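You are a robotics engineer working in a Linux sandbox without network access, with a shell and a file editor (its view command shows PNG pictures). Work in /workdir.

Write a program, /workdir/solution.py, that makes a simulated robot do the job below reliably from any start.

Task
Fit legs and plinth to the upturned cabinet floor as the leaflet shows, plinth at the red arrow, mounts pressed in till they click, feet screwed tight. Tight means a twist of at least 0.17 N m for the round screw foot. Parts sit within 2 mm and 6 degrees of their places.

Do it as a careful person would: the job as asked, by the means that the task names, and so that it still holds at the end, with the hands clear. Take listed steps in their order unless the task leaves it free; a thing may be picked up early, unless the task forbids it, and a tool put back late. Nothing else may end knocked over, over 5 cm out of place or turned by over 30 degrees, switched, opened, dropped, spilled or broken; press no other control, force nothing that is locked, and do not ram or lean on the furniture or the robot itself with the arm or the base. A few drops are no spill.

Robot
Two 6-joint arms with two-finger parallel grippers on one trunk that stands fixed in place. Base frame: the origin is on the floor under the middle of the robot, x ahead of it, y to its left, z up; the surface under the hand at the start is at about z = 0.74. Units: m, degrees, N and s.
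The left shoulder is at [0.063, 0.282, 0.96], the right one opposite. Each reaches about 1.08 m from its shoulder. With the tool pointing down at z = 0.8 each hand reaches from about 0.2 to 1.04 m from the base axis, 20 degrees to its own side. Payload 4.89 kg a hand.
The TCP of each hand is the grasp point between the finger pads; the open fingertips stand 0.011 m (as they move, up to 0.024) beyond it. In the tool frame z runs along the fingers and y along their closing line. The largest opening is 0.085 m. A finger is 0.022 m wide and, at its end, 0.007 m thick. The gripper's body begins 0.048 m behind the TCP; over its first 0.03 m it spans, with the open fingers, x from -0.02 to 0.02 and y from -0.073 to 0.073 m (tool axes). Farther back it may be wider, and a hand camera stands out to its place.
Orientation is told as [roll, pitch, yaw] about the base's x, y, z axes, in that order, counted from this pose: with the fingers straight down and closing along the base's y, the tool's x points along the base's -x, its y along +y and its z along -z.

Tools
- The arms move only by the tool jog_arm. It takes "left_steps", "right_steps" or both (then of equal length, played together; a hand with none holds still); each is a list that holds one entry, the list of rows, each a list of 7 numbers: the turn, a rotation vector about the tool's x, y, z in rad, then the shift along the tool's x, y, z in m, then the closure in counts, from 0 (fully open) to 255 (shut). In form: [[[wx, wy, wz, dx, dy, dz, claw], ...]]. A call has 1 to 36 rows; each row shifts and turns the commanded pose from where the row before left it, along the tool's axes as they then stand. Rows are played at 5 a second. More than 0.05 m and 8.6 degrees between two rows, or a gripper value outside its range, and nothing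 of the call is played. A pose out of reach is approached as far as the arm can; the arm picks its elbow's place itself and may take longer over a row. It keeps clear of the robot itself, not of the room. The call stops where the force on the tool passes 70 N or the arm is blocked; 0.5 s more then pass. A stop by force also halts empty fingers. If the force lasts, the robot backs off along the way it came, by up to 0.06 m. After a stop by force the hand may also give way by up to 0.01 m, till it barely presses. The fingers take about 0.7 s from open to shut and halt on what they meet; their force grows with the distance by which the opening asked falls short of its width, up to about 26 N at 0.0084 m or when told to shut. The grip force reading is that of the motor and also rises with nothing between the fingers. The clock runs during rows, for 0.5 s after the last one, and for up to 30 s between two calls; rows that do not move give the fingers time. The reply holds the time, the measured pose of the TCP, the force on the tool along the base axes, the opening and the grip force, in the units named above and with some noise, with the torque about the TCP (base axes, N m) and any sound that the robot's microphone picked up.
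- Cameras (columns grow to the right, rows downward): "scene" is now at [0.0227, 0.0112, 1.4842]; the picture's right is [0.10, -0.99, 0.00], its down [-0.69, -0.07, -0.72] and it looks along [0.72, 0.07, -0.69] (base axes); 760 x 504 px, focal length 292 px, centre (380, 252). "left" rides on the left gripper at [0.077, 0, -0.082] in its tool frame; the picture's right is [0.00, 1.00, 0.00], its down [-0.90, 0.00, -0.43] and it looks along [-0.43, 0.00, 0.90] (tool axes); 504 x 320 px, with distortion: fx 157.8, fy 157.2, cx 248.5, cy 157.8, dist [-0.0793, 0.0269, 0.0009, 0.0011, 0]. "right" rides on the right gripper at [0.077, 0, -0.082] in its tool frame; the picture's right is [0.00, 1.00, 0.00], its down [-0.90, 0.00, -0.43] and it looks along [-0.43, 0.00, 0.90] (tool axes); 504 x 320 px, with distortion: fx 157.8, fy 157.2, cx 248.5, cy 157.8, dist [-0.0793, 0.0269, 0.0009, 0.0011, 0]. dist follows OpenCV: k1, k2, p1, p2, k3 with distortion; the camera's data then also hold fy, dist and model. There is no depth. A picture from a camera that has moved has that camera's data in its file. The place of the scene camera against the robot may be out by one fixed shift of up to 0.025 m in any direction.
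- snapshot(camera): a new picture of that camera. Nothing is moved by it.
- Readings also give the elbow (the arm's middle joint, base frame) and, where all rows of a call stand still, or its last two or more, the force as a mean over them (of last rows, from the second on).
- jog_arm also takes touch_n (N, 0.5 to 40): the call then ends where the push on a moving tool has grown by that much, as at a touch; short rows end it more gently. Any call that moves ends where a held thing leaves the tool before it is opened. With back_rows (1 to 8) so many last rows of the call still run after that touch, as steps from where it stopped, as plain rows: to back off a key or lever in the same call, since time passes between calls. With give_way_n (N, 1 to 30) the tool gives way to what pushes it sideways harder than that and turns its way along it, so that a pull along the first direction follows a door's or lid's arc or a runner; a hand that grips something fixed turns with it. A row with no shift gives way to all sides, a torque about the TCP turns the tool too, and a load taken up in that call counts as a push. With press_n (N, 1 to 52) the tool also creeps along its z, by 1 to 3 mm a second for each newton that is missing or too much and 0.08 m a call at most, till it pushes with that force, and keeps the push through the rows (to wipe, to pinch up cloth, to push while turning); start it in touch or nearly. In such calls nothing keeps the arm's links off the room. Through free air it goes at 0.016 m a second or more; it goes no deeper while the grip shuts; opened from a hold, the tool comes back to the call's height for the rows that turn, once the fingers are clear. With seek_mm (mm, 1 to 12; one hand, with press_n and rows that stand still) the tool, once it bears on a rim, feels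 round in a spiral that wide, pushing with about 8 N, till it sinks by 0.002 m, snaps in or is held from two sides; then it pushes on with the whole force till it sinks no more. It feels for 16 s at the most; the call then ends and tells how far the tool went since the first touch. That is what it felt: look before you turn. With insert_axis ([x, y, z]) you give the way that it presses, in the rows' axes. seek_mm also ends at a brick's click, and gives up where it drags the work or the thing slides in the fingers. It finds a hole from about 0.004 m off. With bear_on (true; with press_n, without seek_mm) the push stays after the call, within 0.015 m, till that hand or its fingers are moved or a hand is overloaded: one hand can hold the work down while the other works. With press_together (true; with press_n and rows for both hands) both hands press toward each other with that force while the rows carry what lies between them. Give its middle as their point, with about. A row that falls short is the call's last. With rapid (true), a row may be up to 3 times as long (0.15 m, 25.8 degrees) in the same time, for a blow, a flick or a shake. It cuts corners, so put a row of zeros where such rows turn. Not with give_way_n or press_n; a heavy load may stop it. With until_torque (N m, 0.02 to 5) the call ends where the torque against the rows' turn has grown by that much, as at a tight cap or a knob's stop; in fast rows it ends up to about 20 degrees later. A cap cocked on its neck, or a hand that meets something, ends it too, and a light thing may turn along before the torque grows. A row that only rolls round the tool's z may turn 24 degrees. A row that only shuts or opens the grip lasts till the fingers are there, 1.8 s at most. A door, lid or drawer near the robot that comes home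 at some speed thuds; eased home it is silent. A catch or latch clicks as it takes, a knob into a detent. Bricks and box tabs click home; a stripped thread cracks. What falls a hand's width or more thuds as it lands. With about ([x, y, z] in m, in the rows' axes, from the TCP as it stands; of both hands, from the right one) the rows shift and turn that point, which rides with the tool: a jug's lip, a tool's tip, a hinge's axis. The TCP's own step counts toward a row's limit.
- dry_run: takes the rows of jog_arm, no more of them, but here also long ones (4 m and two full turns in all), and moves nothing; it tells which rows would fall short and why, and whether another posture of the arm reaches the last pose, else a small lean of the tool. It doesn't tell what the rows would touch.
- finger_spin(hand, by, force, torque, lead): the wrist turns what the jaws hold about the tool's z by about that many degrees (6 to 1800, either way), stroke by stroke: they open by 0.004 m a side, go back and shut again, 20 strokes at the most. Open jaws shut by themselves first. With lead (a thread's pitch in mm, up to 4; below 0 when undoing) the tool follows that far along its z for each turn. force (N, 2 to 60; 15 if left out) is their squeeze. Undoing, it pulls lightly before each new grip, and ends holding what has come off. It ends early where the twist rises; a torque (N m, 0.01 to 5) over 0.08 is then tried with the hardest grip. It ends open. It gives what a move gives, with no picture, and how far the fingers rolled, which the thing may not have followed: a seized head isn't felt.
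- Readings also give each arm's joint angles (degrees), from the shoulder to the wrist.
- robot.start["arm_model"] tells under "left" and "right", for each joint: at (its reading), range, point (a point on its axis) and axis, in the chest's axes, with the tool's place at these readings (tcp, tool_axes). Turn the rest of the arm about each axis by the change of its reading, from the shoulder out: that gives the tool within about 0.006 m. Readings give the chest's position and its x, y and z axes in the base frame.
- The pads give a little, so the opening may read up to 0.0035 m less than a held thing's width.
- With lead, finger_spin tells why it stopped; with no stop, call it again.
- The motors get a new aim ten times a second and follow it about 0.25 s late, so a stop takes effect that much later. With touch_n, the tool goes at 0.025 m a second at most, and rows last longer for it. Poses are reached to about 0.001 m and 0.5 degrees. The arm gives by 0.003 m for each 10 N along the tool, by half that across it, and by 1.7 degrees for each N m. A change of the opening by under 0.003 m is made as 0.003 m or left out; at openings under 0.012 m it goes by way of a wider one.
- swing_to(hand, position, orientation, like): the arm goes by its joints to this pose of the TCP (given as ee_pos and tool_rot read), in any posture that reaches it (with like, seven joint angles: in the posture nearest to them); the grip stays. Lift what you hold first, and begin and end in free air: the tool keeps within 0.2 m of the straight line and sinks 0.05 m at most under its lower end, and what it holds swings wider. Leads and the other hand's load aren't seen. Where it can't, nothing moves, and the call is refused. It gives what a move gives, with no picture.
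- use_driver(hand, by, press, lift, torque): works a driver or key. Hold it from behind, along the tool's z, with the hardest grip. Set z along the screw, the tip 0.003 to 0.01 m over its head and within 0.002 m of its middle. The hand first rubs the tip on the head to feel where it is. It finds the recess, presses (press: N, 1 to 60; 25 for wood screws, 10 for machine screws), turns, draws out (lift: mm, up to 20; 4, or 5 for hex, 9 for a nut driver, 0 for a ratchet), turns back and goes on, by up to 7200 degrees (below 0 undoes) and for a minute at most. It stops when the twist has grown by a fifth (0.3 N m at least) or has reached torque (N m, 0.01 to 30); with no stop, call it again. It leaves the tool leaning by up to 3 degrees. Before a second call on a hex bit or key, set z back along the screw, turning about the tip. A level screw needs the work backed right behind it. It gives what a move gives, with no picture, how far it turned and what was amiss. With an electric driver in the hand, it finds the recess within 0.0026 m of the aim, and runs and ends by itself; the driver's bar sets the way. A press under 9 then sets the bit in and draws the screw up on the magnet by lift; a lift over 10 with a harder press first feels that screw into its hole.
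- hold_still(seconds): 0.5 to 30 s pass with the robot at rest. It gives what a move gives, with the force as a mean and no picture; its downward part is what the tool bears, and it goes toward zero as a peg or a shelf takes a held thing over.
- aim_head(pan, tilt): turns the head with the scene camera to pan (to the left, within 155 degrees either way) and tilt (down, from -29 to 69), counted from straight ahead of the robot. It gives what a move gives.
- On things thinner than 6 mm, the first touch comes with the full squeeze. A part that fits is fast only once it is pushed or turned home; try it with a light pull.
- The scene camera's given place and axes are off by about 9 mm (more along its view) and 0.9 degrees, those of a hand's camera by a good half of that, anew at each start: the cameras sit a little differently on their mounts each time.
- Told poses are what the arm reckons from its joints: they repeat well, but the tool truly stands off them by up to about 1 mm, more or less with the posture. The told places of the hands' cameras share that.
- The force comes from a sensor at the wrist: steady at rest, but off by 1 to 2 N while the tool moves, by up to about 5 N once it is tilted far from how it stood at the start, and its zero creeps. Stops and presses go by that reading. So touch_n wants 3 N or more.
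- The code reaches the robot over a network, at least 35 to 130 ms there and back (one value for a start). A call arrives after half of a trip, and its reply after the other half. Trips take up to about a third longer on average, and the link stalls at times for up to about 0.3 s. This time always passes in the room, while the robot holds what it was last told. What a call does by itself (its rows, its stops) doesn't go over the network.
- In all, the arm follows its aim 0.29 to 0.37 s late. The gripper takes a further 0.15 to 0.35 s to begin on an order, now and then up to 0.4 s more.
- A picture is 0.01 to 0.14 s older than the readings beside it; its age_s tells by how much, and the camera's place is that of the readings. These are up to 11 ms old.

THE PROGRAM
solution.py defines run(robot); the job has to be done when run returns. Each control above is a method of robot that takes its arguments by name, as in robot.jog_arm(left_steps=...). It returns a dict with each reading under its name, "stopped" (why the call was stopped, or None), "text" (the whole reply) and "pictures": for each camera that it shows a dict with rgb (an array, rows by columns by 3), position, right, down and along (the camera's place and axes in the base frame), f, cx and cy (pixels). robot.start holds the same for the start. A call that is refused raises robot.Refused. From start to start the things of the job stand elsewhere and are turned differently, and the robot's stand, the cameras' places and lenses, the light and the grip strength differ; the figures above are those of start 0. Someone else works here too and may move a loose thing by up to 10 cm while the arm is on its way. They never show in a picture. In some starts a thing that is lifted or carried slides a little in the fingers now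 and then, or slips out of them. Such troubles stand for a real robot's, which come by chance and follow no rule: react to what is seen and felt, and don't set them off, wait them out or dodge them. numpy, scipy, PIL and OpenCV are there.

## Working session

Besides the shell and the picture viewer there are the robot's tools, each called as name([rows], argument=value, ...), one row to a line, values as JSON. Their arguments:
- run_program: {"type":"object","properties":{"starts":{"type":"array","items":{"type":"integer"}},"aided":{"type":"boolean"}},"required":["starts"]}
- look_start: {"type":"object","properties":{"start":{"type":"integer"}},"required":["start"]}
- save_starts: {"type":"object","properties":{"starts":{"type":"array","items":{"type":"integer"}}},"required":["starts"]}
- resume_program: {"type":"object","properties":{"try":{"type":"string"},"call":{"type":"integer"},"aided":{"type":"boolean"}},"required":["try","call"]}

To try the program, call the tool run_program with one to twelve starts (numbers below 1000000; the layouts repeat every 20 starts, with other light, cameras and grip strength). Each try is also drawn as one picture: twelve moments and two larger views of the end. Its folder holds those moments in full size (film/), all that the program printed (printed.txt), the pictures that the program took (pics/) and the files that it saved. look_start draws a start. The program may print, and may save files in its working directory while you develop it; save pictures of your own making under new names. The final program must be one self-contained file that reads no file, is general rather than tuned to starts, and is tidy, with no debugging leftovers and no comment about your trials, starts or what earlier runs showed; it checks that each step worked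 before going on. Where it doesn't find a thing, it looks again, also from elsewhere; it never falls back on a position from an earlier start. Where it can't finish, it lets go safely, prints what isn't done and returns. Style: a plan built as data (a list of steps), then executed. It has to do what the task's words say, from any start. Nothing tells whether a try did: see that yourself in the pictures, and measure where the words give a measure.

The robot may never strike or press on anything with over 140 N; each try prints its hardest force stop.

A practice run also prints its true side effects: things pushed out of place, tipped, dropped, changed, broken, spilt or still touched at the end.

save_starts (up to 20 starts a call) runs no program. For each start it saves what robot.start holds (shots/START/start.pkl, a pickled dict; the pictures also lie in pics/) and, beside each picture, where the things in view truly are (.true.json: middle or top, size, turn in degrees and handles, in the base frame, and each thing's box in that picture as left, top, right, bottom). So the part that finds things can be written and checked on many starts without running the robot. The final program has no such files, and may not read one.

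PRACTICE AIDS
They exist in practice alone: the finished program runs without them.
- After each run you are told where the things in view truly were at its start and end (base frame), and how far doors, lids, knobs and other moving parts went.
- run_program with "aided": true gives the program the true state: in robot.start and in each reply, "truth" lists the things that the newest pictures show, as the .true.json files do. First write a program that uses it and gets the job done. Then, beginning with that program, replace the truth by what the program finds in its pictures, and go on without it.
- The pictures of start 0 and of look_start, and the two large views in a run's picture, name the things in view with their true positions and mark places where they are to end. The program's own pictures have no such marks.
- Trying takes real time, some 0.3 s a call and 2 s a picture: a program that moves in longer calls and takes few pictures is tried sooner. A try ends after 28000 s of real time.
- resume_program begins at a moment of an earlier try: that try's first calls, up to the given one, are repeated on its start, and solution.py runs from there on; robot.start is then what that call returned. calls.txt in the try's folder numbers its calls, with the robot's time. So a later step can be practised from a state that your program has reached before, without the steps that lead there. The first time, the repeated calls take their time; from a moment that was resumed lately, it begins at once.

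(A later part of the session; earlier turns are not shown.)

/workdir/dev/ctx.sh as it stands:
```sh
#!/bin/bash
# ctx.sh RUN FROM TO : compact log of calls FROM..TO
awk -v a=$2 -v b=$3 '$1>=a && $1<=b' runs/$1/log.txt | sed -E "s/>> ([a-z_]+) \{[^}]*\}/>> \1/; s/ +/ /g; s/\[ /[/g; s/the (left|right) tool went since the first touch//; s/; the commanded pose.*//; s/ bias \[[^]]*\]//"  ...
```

View /workdir/runs/018_start128/film.png

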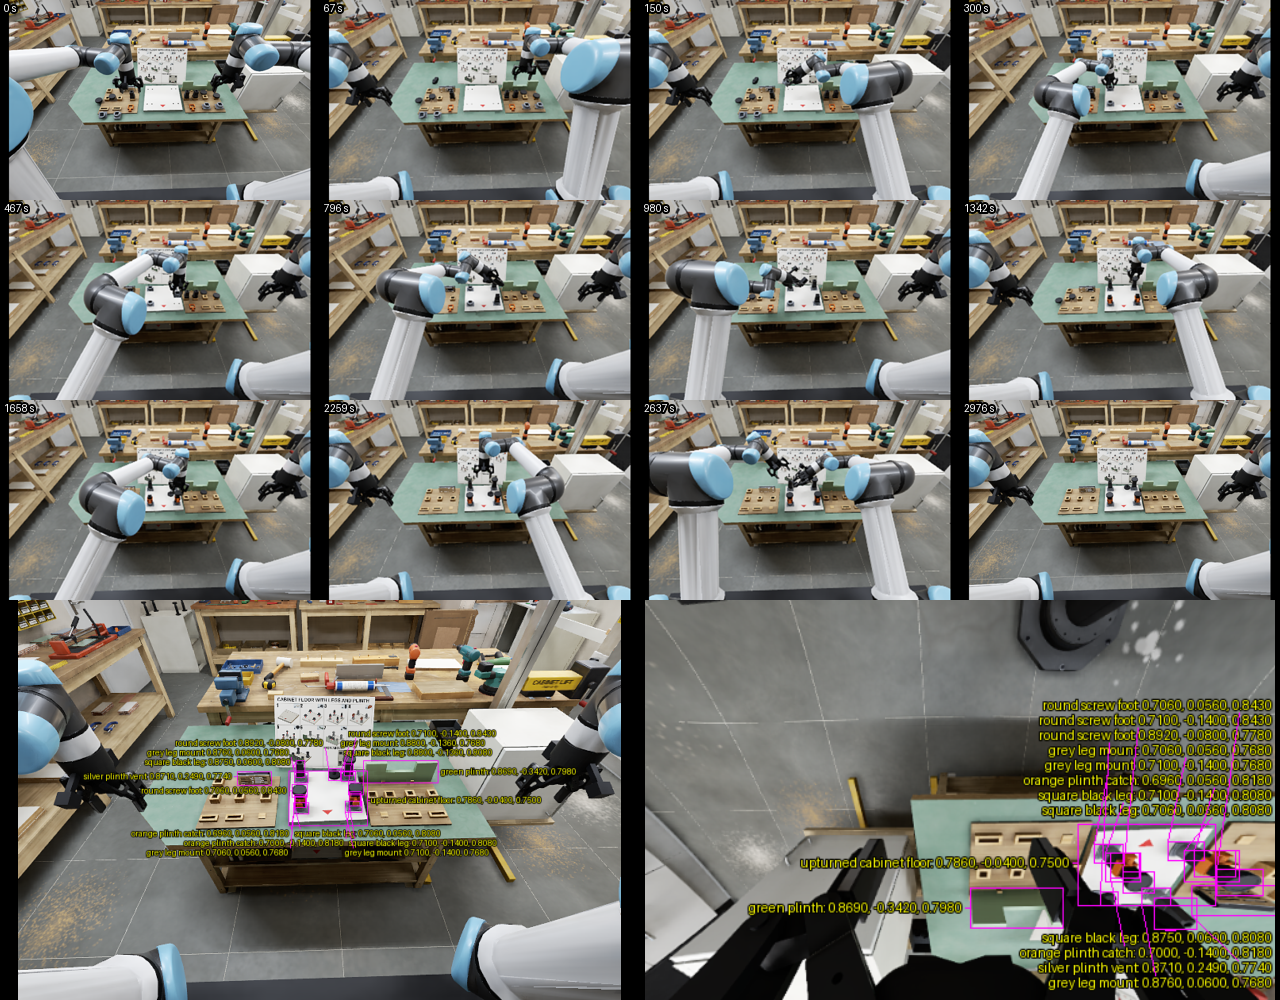

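```bash
cd /workdir; dev/ctx.sh 018_start129 280 520 210 | grep -v stroke | head -40; echo ...; dev/ctx.sh 018_start129 860 1260 210 | grep -v stroke
```

```text
 307 484.7 update [('plinth', 0.68, 845, -331), ('vent', 0.36, 871, 250), ('foot', 0.53, 805, 447), ('leg', 0.51, 773, 194), ('leg', 0.5, 1001, 333), ('catch', 0.49, 637, -254), ('leg', 0.46, 736, -217), ('foot
 307 484.7 choose right [609.6 330. 762.8] [96.2 -0.8 -89.7] 0.47 (-98, 92, 1.2)
 312 499.6 >> jog_arm ['right hand out of reach, approached as far as the arm can: row 13 (row 13: the arm would meet the other arm; short by 0.004 m and 7.0 degrees)']
 314 501.9 >> jog_arm ['right hand out of reach, approached as far as the arm can: row 1 (row 1: the arm would meet the other arm; short by 0.003 m and 5.0 degrees)']
 316 503.9 >> jog_arm ['right hand out of reach, approached as far as the arm can: row 1 (row 1: the arm would meet the other arm; short by 0.003 m and 5.0 degrees)']
 318 505.8 >> jog_arm ['right hand out of reach, approached as far as the arm can: row 1 (row 1: the arm would meet the other arm; short by 0.003 m and 5.0 degrees)']
 320 507.8 >> jog_arm ['right hand out of reach, approached as far as the arm can: row 1 (row 1: the arm would meet the other arm; short by 0.003 m and 5.0 degrees)']
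 320 507.8 !! travel the arm did not get to its place
 320 507.8 RECOVER
 341 535.9 follow True 5 0.85 [-0.7 0. 0. ] [0. 0. 0.]
 341 535.9 FIT mount 1 setbacks 1
 341 535.9 choose right [609.6 330. 762.8] [96.2 -0.8 -89.7] 0.47 (-98, 92, 1.2)
 346 544.3 >> jog_arm ['right hand out of reach, approached as far as the arm can: row 10 (row 10: the arm would meet the other arm; short by 0.003 m and 5.0 degrees)']
 348 546.4 >> jog_arm ['right hand out of reach, approached as far as the arm can: row 1 (row 1: the arm would meet the other arm; short by 0.003 m and 4.0 degrees)']
 350 548.4 >> jog_arm ['right hand out of reach, approached as far as the arm can: row 1 (row 1: the arm would meet the other arm; short by 0.003 m and 4.0 degrees)']
 352 550.4 >> jog_arm ['right hand out of reach, approached as far as the arm can: row 1 (row 1: the arm would meet the other arm; short by 0.003 m and 4.0 degrees)']
 354 552.4 >> jog_arm ['right hand out of reach, approached as far as the arm can: row 1 (row 1: the arm would meet the other arm; short by 0.003 m and 4.0 degrees)']
 354 552.4 !! travel the arm did not get to its place
 354 552.4 RECOVER
 359 558.7 >> jog_arm ['right hand out of reach, approached as far as the arm can: row 1 (row 1: joint 3 at its end (1 is at the shoulder); short by 0.011 m and 2.0 degrees)']
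 377 593.2 follow True 5 0.86 [-0.1 -0.1 0. ] [0. 0. 0.]
 377 593.2 FIT mount 1 setbacks 2
 377 593.2 choose right [609.6 330. 762.8] [96.2 -0.8 -89.7] 0.47 (-98, 92, 1.2)
 382 602.2 >> jog_arm ['right hand out of reach, approached as far as the arm can: row 12 (row 12: the arm would meet the other arm; short by 0.002 m and 4.0 degrees)']
 384 604.2 >> jog_arm ['right hand out of reach, approached as far as the arm can: row 1 (row 1: the arm would meet the other arm; short by 0.002 m and 4.0 degrees)']
 386 606.2 >> jog_arm ['right hand out of reach, approached as far as the arm can: row 1 (row 1: the arm would meet the other arm; short by 0.002 m and 4.0 degrees)']
 388 608.2 >> jog_arm ['right hand out of reach, approached as far as the arm can: row 1 (row 1: the arm would meet the other arm; short by 0.002 m and 4.0 degrees)']
 390 610.2 >> jog_arm ['right hand out of reach, approached as far as the arm can: row 1 (row 1: the arm would meet the other arm; short by 0.002 m and 4.0 degrees)']
 390 610.2 !! travel the arm did not get to its place
 390 610.2 RECOVER
 411 639.1 follow True 5 0.86 [0. 0.1 0. ] [0. 0. -0.1]
 411 639.1 FIT mount 1 setbacks 3
 411 639.1 choose right [609.6 330. 762.8] [96.2 -0.8 -89.7] 0.47 (-98, 92, 1.2)
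 416 647.1 >> jog_arm ['right hand out of reach, approached as far as the arm can: row 8 (row 8: the arm would meet the other arm; short by 0.002 m and 4.0 degrees)']
 418 649.1 >> jog_arm ['right hand out of reach, approached as far as the arm can: row 1 (row 1: the arm would meet the other arm; short by 0.003 m and 5.0 degrees)']
 420 651.1 >> jog_arm ['right hand out of reach, approached as far as the arm can: row 1 (row 1: the arm would meet the other arm; short by 0.003 m and 5.0 degrees)']
 422 653.1 >> jog_arm ['right hand out of reach, approached as far as the arm can: row 1 (row 1: the arm would meet the other arm; short by 0.003 m and 5.0 degrees)']
 424 655.1 >> jog_arm ['right hand out of reach, approached as far as the arm can: row 1 (row 1: the arm would meet the other arm; short by 0.003 m and 5.0 degrees)']
 424 655.1 !! travel the arm did not get to its place
 424 655.1 RECOVER
...
 860 1374.8 gauge 0.59 [-0.4 -0. 0.4] [0. -0.2 0.1] gap 38.8 z 911 err [1.7 -0.4 -1.8] tilt 50.2/50 yaw 90/90.0
 863 1382.4 seat 0.45 floor [0.3 -0.6 0. ] 0.2 host [-0.8 0.5 0. ] 0.3 tool left [706.7 -125.8 924.5] [0.1 -0.1 -0.2] err [0. 1.2 -0.8] tilt 0.3/2 yaw -90/-90.0
 868 1395.2 push [-0. -0. -51.2] 4 short 8.7 F [0.8 1.1 1.2] T [-0.16 0.09 0.02] gap 38.8 [0.1 0.3 1.4] [0.2 0.1 -0.1]
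 868 1395.2 inserted
 872 1400.4 confirm 0.61 1 [-0.3 -0.2 -0.2] [0.9 0.5 0.4] err [-1.2 0.8 -1.7] tilt 1.1/0 yaw -90/-90.0
 872 1400.4 FIT foot 4 setbacks 0
 872 1400.4 choose right [744.4 -363.6 773.9] [-1.1 -1.8 -1.4] 0.43 (98, -78, 89.3)
 881 1419.0 inspect 0.42 [746. -365.1 770.7] [15.1 1.8 -151.7] moved 4.7 err [1. -2.5 -3.3] tilt 15.2/0 yaw -152/-87.0
 881 1419.0 grasp [0. -1.1 14.9] [0. 7. -90.] tool [744.6 -362.6 785.4] [-3.5 -7.8 -41.9] gap 62
 886 1426.0 take, last match 0.48 err [1.2 -2.5 -3.6] tilt 15.7/0 yaw -151/-87.0
 893 1435.5 took [-0. -0. -0.8] [-0.1 -0. 0.1] F [-2.6 -0.6 1.7] T [0.29 -0.55 0.03] gap 51.1 want 50.8
 895 1443.1 >> jog_arm ['heard: thud', 'stopped in row 18 (right hand): the held thing left the tool
 895 1443.1 !! travel the arm did not get through: stopped in row 18 (right hand): the held thing left the tool
 895 1443.1 RECOVER
 919 1477.4 follow False 5 0.13 [0. 0. 0.] [0. 0. -0.]
 919 1477.4 follow False 5 0.05 [0. 0. 0.] [0. 0. -0.]
 919 1477.4 FIT foot 4 setbacks 1
 934 1504.0 gauge 0.44 [0.4 -1.4 1.4] [8.7 7.6 2.7] gap 52.1 z 911 err [-0.5 -0.2 -1. ] tilt 58.5/58 yaw 73/170.0
 938 1516.4 follow False 1 0.03 [0. 0. 0.] [0. 0. -0.]
 938 1516.4 seat 0.02 floor [0. -0. 0.] -0.0 host [0. 0. 0.] -0.0 tool right [708.7 71.4 936.7] [8.8 -1.2 -168.6] err [-0.5 -0.7 -0.6] tilt 0.3/1 yaw 80/145.0
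 945 1525.2 !! insert the arm did not get to its place
 945 1525.2 RECOVER
 966 1557.0 follow False 5 0.10 [0. 0. 0.] [0. 0. -0.]
 966 1557.0 follow False 5 0.03 [0. 0. 0.] [0. 0. -0.]
 966 1557.0 FIT foot 4 setbacks 2
 982 1584.7 gauge 0.48 [0.1 0.4 -0.4] [1.4 -0.1 1.5] gap 52.1 z 917 err [-0.3 -0.3 -1.1] tilt 60.1/58 yaw 29/130.0
 985 1588.7 follow False 1 0.04 [0. 0. 0.] [0. 0. -0.]
 985 1588.7 seat 0.04 floor [0. -0. 0.] 0.0 host [0. 0. 0.] -0.0 tool right [706.9 72.8 939.4] [9.7 -1.2 -167. ] err [0.1 -1. -0.3] tilt 0.3/2 yaw 80/147.0
 986 1591.7 !! insert the arm did not get to its place
 986 1591.7 RECOVER
1011 1627.8 follow False 5 0.09 [0. 0. 0.] [0. 0. -0.]
1011 1627.8 follow False 5 0.04 [0. 0. 0.] [0. 0. -0.]
1011 1627.8 PUT_DOWN
1016 1649.3 push [-0. -0. -130.] 5 short 4.6 F [-2.6 -0.5 -0.9] T [0.08 -0.35 0.03] gap 52.1 [-339.3 -262.7 -85. ] [3. -10. 166.8]
1018 1653.6 SEARCH
1031 1668.6 update [('vent', 0.36, 871, 250), ('foot', 0.53, 805, 447), ('foot', 0.39, 808, 305), ('foot', 0.52, 764, -350), ('foot', 0.47, 905, -314)] missing ['plinth']
1031 1668.6 FIT foot 4 setbacks 3
1031 1668.6 choose right [906.1 -314.6 763.7] [-3.2 1.8 -4.4] 0.47 (98, 92, 89.3)
1038 1684.8 inspect 0.45 [908.6 -315.2 761.2] [16.6 3.5 -131. ] moved 4.9 err [2.2 -1.1 -2.8] tilt 17.0/0 yaw -131/-47.0
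1038 1684.8 grasp [0. 0. 14.9] [0. 0. -90.] tool [904.8 -313.1 775.5] [-8.1 -15. -0.5] gap 62
1043 1691.6 take, last match 0.35 err [2.6 -1.2 -3.6] tilt 17.7/0 yaw -131/-47.0
1049 1700.2 took [-0.2 0.9 -0.7] [-0. -0.5 -0.1] F [-2.6 -0.1 -0.4] T [-0.02 -0.37 0.08] gap 52.1 want 50.8
1050 1702.7 push [0. 0. 40.] 25 short 0.0 F [-2.6 0.2 -1.3] T [-0.07 -0.4 0.03] gap 52.1 [-343.9 -265. -49.2] [17.5 4.7 149.5]
1064 1724.2 gauge 0.48 [3.2 2.1 -4.2] [-4.7 17.5 4.9] gap 52.1 z 910 err [0.3 -0.7 -1.4] tilt 55.6/54 yaw 18/137.0
1065 1727.0 >> jog_arm ['heard: pop']
1067 1728.1 follow False 1 0.22 [0. 0. 0.] [0. 0. -0.]
1067 1728.1 seat 0.25 floor [0. 0. 0.] 0.0 host [0. 0. 0.] -0.0 tool right [878.2 -127.5 933.3] [-6.9 -16.7 136.6] err [-0.3 -1. 0.1] tilt 0.5/1 yaw -0/90.0
1068 1730.5 !! insert the arm did not get to its place
1068 1730.5 RECOVER
1089 1760.9 follow False 5 0.09 [0. 0. 0.] [0. 0. -0.]
1089 1760.9 follow False 5 0.05 [0. 0. 0.] [0. 0. -0.]
1089 1760.9 PRESS_MOUNTS
1092 1773.1 push [-0. -0. -50.] 38 short 29.8 F [1. 1. 4.1] T [-0.2 -0.02 -0.01] gap 10.1 
1097 1786.0 push [-0. -0. -50.] 38 short 30.0 F [-1.4 1.3 4.2] T [-0.36 0.11 -0.16] gap 6.8 
1100 1790.7 >> jog_arm ['heard: pop']
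1102 1793.0 !! travel the arm did not get to its place
1102 1793.0 RECOVER
1126 1821.9 follow False 5 0.15 [0. 0. 0.] [0. 0. -0.]
1126 1821.9 follow False 5 0.14 [0. 0. 0.] [0. 0. -0.]
1126 1821.9 PRESS_MOUNTS
1129 1833.9 push [-0. -0. -50.] 38 short 29.8 F [1.3 1.4 3.8] T [-0.16 0.13 0.01] gap 10.4 
1138 1860.1 push [-0. -0. -50.] 38 short 12.5 F [0.7 1.7 4.3] T [-0.15 0.1 -0.01] gap 5.5 
1142 1871.4 push [-0. -0. -50.] 38 short 29.9 F [0.9 1.7 3.6] T [-0.14 0.05 0. ] gap 10.4 
1143 1873.4 FIT foot 4 setbacks 5
1163 1905.7 gauge 0.48 [-0. -0.8 -0.5] [-1.1 1.3 2.3] gap 51.7 z 910 err [-0.1 -0.9 0.2] tilt 44.5/45 yaw 24/135.0
1166 1909.3 follow False 1 0.19 [0. 0. 0.] [0. 0. -0.]
1166 1909.3 seat 0.46 floor [0. 0. 0.] -0.0 host [-0.3 0.1 0. ] -0.1 tool right [707.7 -127.3 932. ] [-8.4 -18.2 179.4] err [0.5 -0.9 0.5] tilt 0.3/4 yaw 40/133.0
1171 1918.3 push [-0. -0. -24.5] 8 short 9.0 F [-2.9 -3. -0.2] T [-0.19 -0.3 -0.02] gap 51.7 [-0.8 -1. 12.6] [-0.3 0.5 -0.1]
1171 1918.3 inserted
1175 1924.0 confirm 0.37 1 [0.6 0. 13.3] [0.6 0.7 0.2] err [0.4 0.3 1.5] tilt 0.9/0 yaw 40/133.0
1175 1924.0 SCREW
1179 1929.0 follow False 1 0.30 [0. 0. 0.] [0. 0. -0.]
1179 1929.0 take, last match 0.30 err [-2.2 0.5 -0. ] tilt 0.0/0 yaw -90/-90.0
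1182 1934.8 took [0.9 -0.1 -0.1] [-0. -0.1 0. ] F [-2.5 -0.3 2. ] T [-0.02 -0.38 0.03] gap 50.7 want 50.8
1226 2112.5 >> jog_arm ['heard: pop']
1227 2113.6 >> hold_still ['heard: snap']
1228 2114.5 >> jog_arm ['heard: pop']
1229 2115.6 >> hold_still ['heard: snap']
1231 2117.6 >> hold_still ['heard: pop']
1233 2119.6 >> hold_still ['heard: snap']
1234 2120.5 >> jog_arm ['heard: pop']
1251 2140.6 !! fit a mount has sprung out
1251 2140.6 RECOVER
```

```bash
cd /workdir; ls; ls dev; wc -l dev/m*.py; cat dev/m0_head.py dev/m1_shapes.py
```

```text
all.txt
data
dev
dev_014
dev_018
pics
runs
shots
solution.py
start0
__pycache__
base0.py
brief.sh
build.py
cal0.py
col0.py
ctx.sh
debug.py
delta1.pkl
dims.py
exp.py
floor0.py
lib.py
look.py
m0_head.py
m1_shapes.py
m2_vision.py
m3_find.py
m4_arm.py
m5_bench.py
m6_grasps.py
m7_job.py
m8_plan.py
mont.py
sub.py
survey_solution.py
t1.py
t2.py
t_blob.py
t_cal.py
t_det.py
t_grip0.py
t_ortho.py
t_plan.py
t_sift.py
t_stock.py
t_stock2.py
t_tray.py
x_seek.py
x_small.py
   93 dev/m0_head.py
  208 dev/m1_shapes.py
  356 dev/m2_vision.py
  164 dev/m3_find.py
  200 dev/m4_arm.py
  121 dev/m5_bench.py
  160 dev/m6_grasps.py
  519 dev/m7_job.py
   37 dev/m8_plan.py
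   12 dev/mont.py
 1870 total
"""Fits mounts, legs, catches, feet, plinth and vent to the upturned cabinet floor.

Poses are 4 x 4 matrices in metres; shapes are given in millimetres.
"""
import collections
import functools
import itertools

import cv2
import numpy as np
from scipy import ndimage
from scipy.optimize import linear_sum_assignment
from scipy.spatial.distance import cdist
from scipy.spatial.transform import Rotation

cv2.setNumThreads(1)

MM = 0.001
TABLE_Z = 0.74
FLOOR_Z = TABLE_Z + 0.02
UP = np.array([0.0, 0.0, 1.0])
norm = np.linalg.norm
inv = np.linalg.inv


class Trouble(Exception):
    """A step did not work out."""


# ---------------------------------------------------------------- geometry

def shift(x=0.0, y=0.0, z=0.0):
    T = np.eye(4)
    T[:3, 3] = x, y, z
    return T


def twist(rotvec):
    T = np.eye(4)
    T[:3, :3] = cv2.Rodrigues(np.asarray(rotvec, float))[0]
    return T


def turn(axis, degrees):
    return twist(np.eye(3)["xyz".index(axis)] * np.radians(degrees))


def rotvec_of(T):
    return Rotation.from_matrix(T[:3, :3]).as_rotvec()


def apply(T, points):
    return points @ T[:3, :3].T + T[:3, 3]


def placed(T, position):
    """The orientation of T at another position."""
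    T = T.copy()
    T[:3, 3] = position
    return T


def unit(v):
    return v / (norm(v, axis=-1, keepdims=True) + 1e-12)


def angle(a, b):
    return np.degrees(np.arccos(np.clip(unit(a) @ unit(b), -1, 1)))


def apart(A, B):
    """Distance in metres and angle in degrees between two poses."""
    cosine = ((A[:3, :3] * B[:3, :3]).sum() - 1) / 2
    return norm(A[:3, 3] - B[:3, 3]), np.degrees(np.arccos(np.clip(cosine, -1, 1)))


def between(A, B, fraction):
    T = A @ twist(rotvec_of(inv(A) @ B) * fraction)
    return placed(T, A[:3, 3] + (B[:3, 3] - A[:3, 3]) * fraction)


def lifted(poses, height):
    return shift(z=height) @ poses


def backed(tools, distance):
    """The tool poses drawn back along their fingers."""
    return tools @ shift(z=-distance)


def heading(T):
    return np.degrees(np.arctan2(T[1, 0], T[0, 0]))


# ------------------------------------------------------------------ shapes

DARK, GREY, ORANGE, GREEN, WHITE, WOOD, SHINY = range(7)


class Solid:
    """A convex piece, square or round: rings (z, half x[, half y]) stacked about a point (x, y).

    A hole is only a dark patch with a rim, on the level of its last ring.
    """

    def __init__(self, tone, rings, sides=4, at=(0, 0), hole=False, pose=np.eye(4)):
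        self.tone, self.hole, self.round = tone, hole, sides > 4
        z, rx, ry = np.array([(r[0], r[1], r[-1]) for r in rings]).T * MM
        around = (np.arange(sides) + 0.5) * 2 * np.pi / sides
        grow = 2 / (1 + np.cos(np.pi / sides)) if self.round else np.sqrt(2)
        self.frame = pose @ shift(at[0] * MM, at[1] * MM, (z[0] + z[-1]) / 2)
        self.half = np.array([rx.max(), ry.max(), (z[-1] - z[0]) / 2])
        V = apply(self.frame, np.dstack([np.outer(rx, grow * np.cos(around)), np.outer(ry, grow * np.sin(around)),
                                         np.outer(z - (z[0] + z[-1]) / 2, np.ones(sides))]))
        W = np.roll(V, -1, 1)
        walls = unit(np.cross(unit(W - V)[:-1], unit(V[1:] - V[:-1])))
        lid = np.tile(pose[:3, 2], (1, sides, 1))
        faces = np.concatenate([-lid, walls, lid])
        self.corners = V.reshape(-1, 3)
        self.normals = np.vstack([walls.reshape(-1, 3), -lid[0, 0], lid[0, 0]])
        self.offsets = (self.corners @ self.normals.T).max(0)
        if hole:
            self.edges = np.stack([V[-1], W[-1], lid[0], lid[0]], 1)
        else:
            self.edges = np.vstack([np.stack([V, W, faces[:-1], faces[1:]], 2).reshape(-1, 4, 3),
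                                    np.stack([V[:-1], V[1:], np.roll(walls, 1, 1), walls], 2).reshape(-1, 4, 3)])

    def holds(self, points):
        return (points @ self.normals.T < self.offsets).all(1)

    def distance(self, points):
        """Signed distance of points from the box or cylinder round this piece."""
        q = np.abs((points - self.frame[:3, 3]) @ self.frame[:3, :3])
        if self.round:
            q[..., 0], q[..., 1] = np.hypot(q[..., 0], q[..., 1]), -1
        q -= self.half
        return norm(np.maximum(q, 0), axis=-1) + np.minimum(q.max(-1), 0)

    def crossings(self, points, rays):
        """Where the lines through the points enter and leave this piece, in lengths of their rays."""
        slope = rays @ self.normals.T + 1e-15
        t = (self.offsets - points @ self.normals.T) / slope
        return np.where(slope < 0, t, -np.inf).max(1), np.where(slope > 0, t, np.inf).min(1)

    def skin(self, pitch, rng):
        """Points spread over the surface, with their normals."""
        x, y, z = self.half
        count = int(8 * (x * y + y * z + z * x) / pitch ** 2) + 12
        rays = (unit(rng.normal(size=(count, 3))) * self.half) @ self.frame[:3, :3].T
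        reach = (self.offsets - self.normals @ self.frame[:3, 3]) / np.maximum(rays @ self.normals.T, 1e-12)
        return self.frame[:3, 3] + rays * reach.min(1)[:, None], self.normals[reach.argmin(1)]


def box(tone, xs, ys, zs, **more):
    half = (abs(xs[1] - xs[0]) / 2, abs(ys[1] - ys[0]) / 2)
    return Solid(tone, [(zs[0], *half), (zs[1], *half)], at=(np.mean(xs), np.mean(ys)), **more)


def square_ring(tone, at, outer, inner, zs):
    (x, y), (ox, oy), (ix, iy) = at, outer, inner
    return ([box(tone, (x - ox, x + ox), (y + s * iy, y + s * oy), zs) for s in (1, -1)]
            + [box(tone, (x + s * ix, x + s * ox), (y - iy, y + iy), zs) for s in (1, -1)])


class Shape:
    """A rigid thing: its pieces, sample points on its edges and its surface, and the ways it can rest.

    rests are turns (about x, about y) out of the upright pose; symmetry counts the turns about z that look alike.
    """

    def __init__(self, name, solids, symmetry=1, rests=((0, 0),), pitch=2 * MM):
        self.name, self.symmetry, self.tone = name, symmetry, solids[0].tone
        self.solids = [s for s in solids if not s.hole]
        self.rests = [turn("x", a) @ turn("y", b) for a, b in rests]
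        self.corners = np.vstack([s.corners for s in self.solids])
        self.middle = (self.corners.max(0) + self.corners.min(0)) / 2
        self.radius = norm(self.corners - self.middle, axis=1).max()
        self.aspects = {}
        edges, skins, rng = [], [], np.random.default_rng(0)
        for solid in solids:
            others = [s for s in self.solids if s is not solid]
            counts = np.maximum(1, np.round(norm(solid.edges[:, 1] - solid.edges[:, 0], axis=1) / pitch)).astype(int)
            start, end, n1, n2 = np.repeat(solid.edges, counts, 0).transpose(1, 0, 2)
            points = start + (end - start) * np.concatenate([(np.arange(c) + 0.5) / c for c in counts])[:, None]
            keep = np.ones(len(points), bool)
            for other, side in itertools.product(others, (0.3 * MM, -0.3 * MM)):
                if other.tone == solid.tone and not solid.hole:
                    keep &= ~other.holds(points + side * unit(n1 - n2))
            sharp = ((n1 * n2).sum(1) < 0.5) | solid.hole
            edges.append([a[keep] for a in (points, unit(end - start), n1, n2, sharp, keep * solid.tone)])
            points, normals = solid.skin(2 * pitch, rng)
            keep = normals @ solid.frame[:3, 2] > 0.9 if solid.hole else np.ones(len(points), bool)
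            for other in solids:
                if other is not solid and not solid.hole:
                    keep &= ~other.holds(points + normals * (-0.2 * MM if other.hole else 0.2 * MM))
            skins.append([a[keep] for a in (points, normals, keep * solid.tone)])
        self.points, self.tangents, self.n1, self.n2, self.sharp, self.edge_tones = map(np.concatenate, zip(*edges))
        self.skin, self.skin_normals, self.skin_tones = map(np.concatenate, zip(*skins))

    def distance(self, points):
        return np.min([s.distance(points) for s in self.solids], 0)

    def blocking(self, points, eye):
        """For each point: whether this shape lies before it, and whether behind it, as seen from eye."""
        before, behind = np.zeros((2, len(points)), bool)
        for solid in self.solids:
            enter, leave = solid.crossings(points, eye - points)
            before |= (enter < leave) & (leave > 0.002) & (enter < 1)
            behind |= (enter < leave) & (leave <= 0.002)
        return before, behind

    def aspect(self, eye):
        """What shows from eye: edge samples, which of them lie on the outline, and surface samples."""
        rays = eye - self.points
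        front1, front2 = (rays * self.n1).sum(1) > 0, (rays * self.n2).sum(1) > 0
        edges = np.flatnonzero((front1 ^ front2) | (front1 & self.sharp))
        skin = np.flatnonzero((unit(eye - self.skin) * self.skin_normals).sum(1) > 0.2)
        probes = np.vstack([self.points[edges] + 0.1 * MM * (self.n1 + self.n2)[edges],
                            self.skin[skin] + 0.2 * MM * self.skin_normals[skin]])
        before, behind = self.blocking(probes, eye)
        outline = (front1 ^ front2)[edges] & ~behind[:len(edges)]
        return edges[~before[:len(edges)]], outline[~before[:len(edges)]], skin[~before[len(edges):]]

    def rough_aspect(self, eye):
        """A few samples of the aspect from about that direction, always equally many."""
        key = tuple(np.round(unit(eye - self.middle) * 4.5).astype(int))
        if key not in self.aspects:
            edges, outline, skin = self.aspect(self.middle + unit(np.array(key) + 0.01) * 0.3)
            self.aspects[key] = [a[np.linspace(0, len(a) - 1, n).astype(int)]
                                 for a, n in ((edges, 48), (edges[outline], 16), (skin, 20))]
        return self.aspects[key]

    def alike(self, pose):
        """The poses that look the same as this one."""
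        return [pose @ turn("z", 360 * k / self.symmetry) for k in range(self.symmetry)]


# The floor's origin is the middle of its upper face; its arrow points along -y.
SITES = [(x, y) for y in (-78, 92) for x in (-98, 98)]
HOLES = np.array([(x + dx, y, 0) for x, y in SITES for dx in (-18, 18)]) * MM
FLOOR = Shape("floor", [
    box(WHITE, (-140, 140), (-140, 140), (-20, 0)),
    *[Solid(DARK, [(-1, 4.9), (0, 4.9)], 20, hole[:2] / MM, hole=True) for hole in HOLES],
], pitch=8 * MM)

MOUNT = Shape("mount", [
    box(GREY, (-27.8, 27.8), (-22.9, 22.9), (0.4, 3.4)),
    Solid(GREY, [(3, 21.4), (24.8, 21.4)], 32),
    Solid(DARK, [(24, 12.3), (24.8, 12.3)], hole=True),
    *[Solid(GREY, [(-11.8, 3.7), (-10.3, 4.8), (1, 4.8)], 10, (x, 0)) for x in (-18, 18)],
], 2, [(0, 0), (28, 0), (53, 0), (96, 0), (0, 15), (0, 29), (15, 15), (-15, 15), (0, 100), (180, 0), (140, 0)])

LEG = Shape("leg", [
    Solid(DARK, [(-19.8, 9.9), (-16.8, 12), (1, 12)]),
    box(DARK, (-16.7, 16.7), (-16.7, 16.7), (0, 22)),
    Solid(DARK, [(21, 13.9), (58, 13.9), (61, 12.1)]),
    Solid(DARK, [(60, 9.1), (61, 9.1)], 24, hole=True),
], 4, [(0, 0), (90, 0), (78, 0), (102, 0), (180, 0)])

CATCH = Shape("catch", [
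    *square_ring(ORANGE, (0, 0), (19.3, 19.3), (14.2, 14.2), (0, 15.8)),
    box(ORANGE, (-5.2, 5.2), (-36, -19), (0.1, 14.4)),
    box(ORANGE, (-10.9, 10.9), (-39.4, -35.4), (0, 14)),
], 1, [(0, 0), (14, 0), (-14, 0), (0, 18), (0, -18), (0, 90), (0, -90), (-90, 0)])

FOOT = Shape("foot", [
    Solid(DARK, [(0.3, 25.4), (11.4, 25.4)], 32),
    Solid(DARK, [(-24, 7), (-22, 8.6), (1, 8.6)], 16),
], 36, [(0, 0), (28, 0), (53, 0), (75, 0), (100, 0), (180, 0)])

PLINTH = Shape("plinth", [
    box(GREEN, (-139.6, 139.6), (-8, 8), (0, 54)),
    *[box(GREEN, (s * 58.4, s * 139.6), (-8, 8), (54, 97.8)) for s in (1, -1)],
    *[box(DARK, (x + a, x + b), (8, 16.8), (z, 71.6))
      for x in (-98, 98) for a, b, z in ((-16.9, -5.7, 42), (5.7, 16.9, 42), (-5.7, 5.7, 66))],
], 1, [(0, 0), (90, 0), (-97, 0)], 3 * MM)

VENT = Shape("vent", [
    box(DARK, (-58, 58), (-8.5, 8.5), (0, 44)),
    *[box(SHINY, (-64.8, 64.8), (s * 8.5, s * 10.9), (-6, 44)) for s in (1, -1)],
], 2, [(0, 0), (90, 0), (180, 0)], 3 * MM)


def tray(half_y, legs, feet, mounts, pad, pins):
    """A tray with the nests that its parts come in; its origin is the middle of its upper face."""
    solids = [box(WOOD, (-137.5, 137.5), (-half_y, half_y), (-9, 0)), Solid(WOOD, [(0, 13), (5, 13)], at=pad)]
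    solids += [Solid(WOOD, [(0, 3, 7), (10, 3, 7)], at=at) for at in pins]
    for spots, (x, y), height in ((legs, (20.3, 20.3), 19.3), (feet, (18, 18), 23), (mounts, (14, 32), 11.3)):
        for at in spots:
            solids += [Solid(WOOD, [(0, x, y), (height, x, y)], at=at),
                       Solid(DARK, [(height - 1, x - 8, y - 8), (height, x - 8, y - 8)], at=at, hole=True)]
    return Shape("tray", solids, pitch=5 * MM)


TRAYS = [tray(139.5, [(96, 108), (0, -96)], [(0, 98), (0, 4)], [(-98, 100), (-98, 8)], (-90, -90),
              itertools.product((83, 113), (8, -87))),
         tray(145, [(0, 120), (0, 52)], [(0, -26), (0, -112)], [(-98, -10), (-98, -104)], (-90, 90),
              itertools.product((86, 110), (60, -60)))]

# The leaflet's origin is the middle of its lower edge; it leans back toward +x.
LEAFLET = Shape("leaflet", [box(WHITE, (0, 2), (-210, 210), (0, 290), pose=turn("y", 20))], pitch=8 * MM)
```

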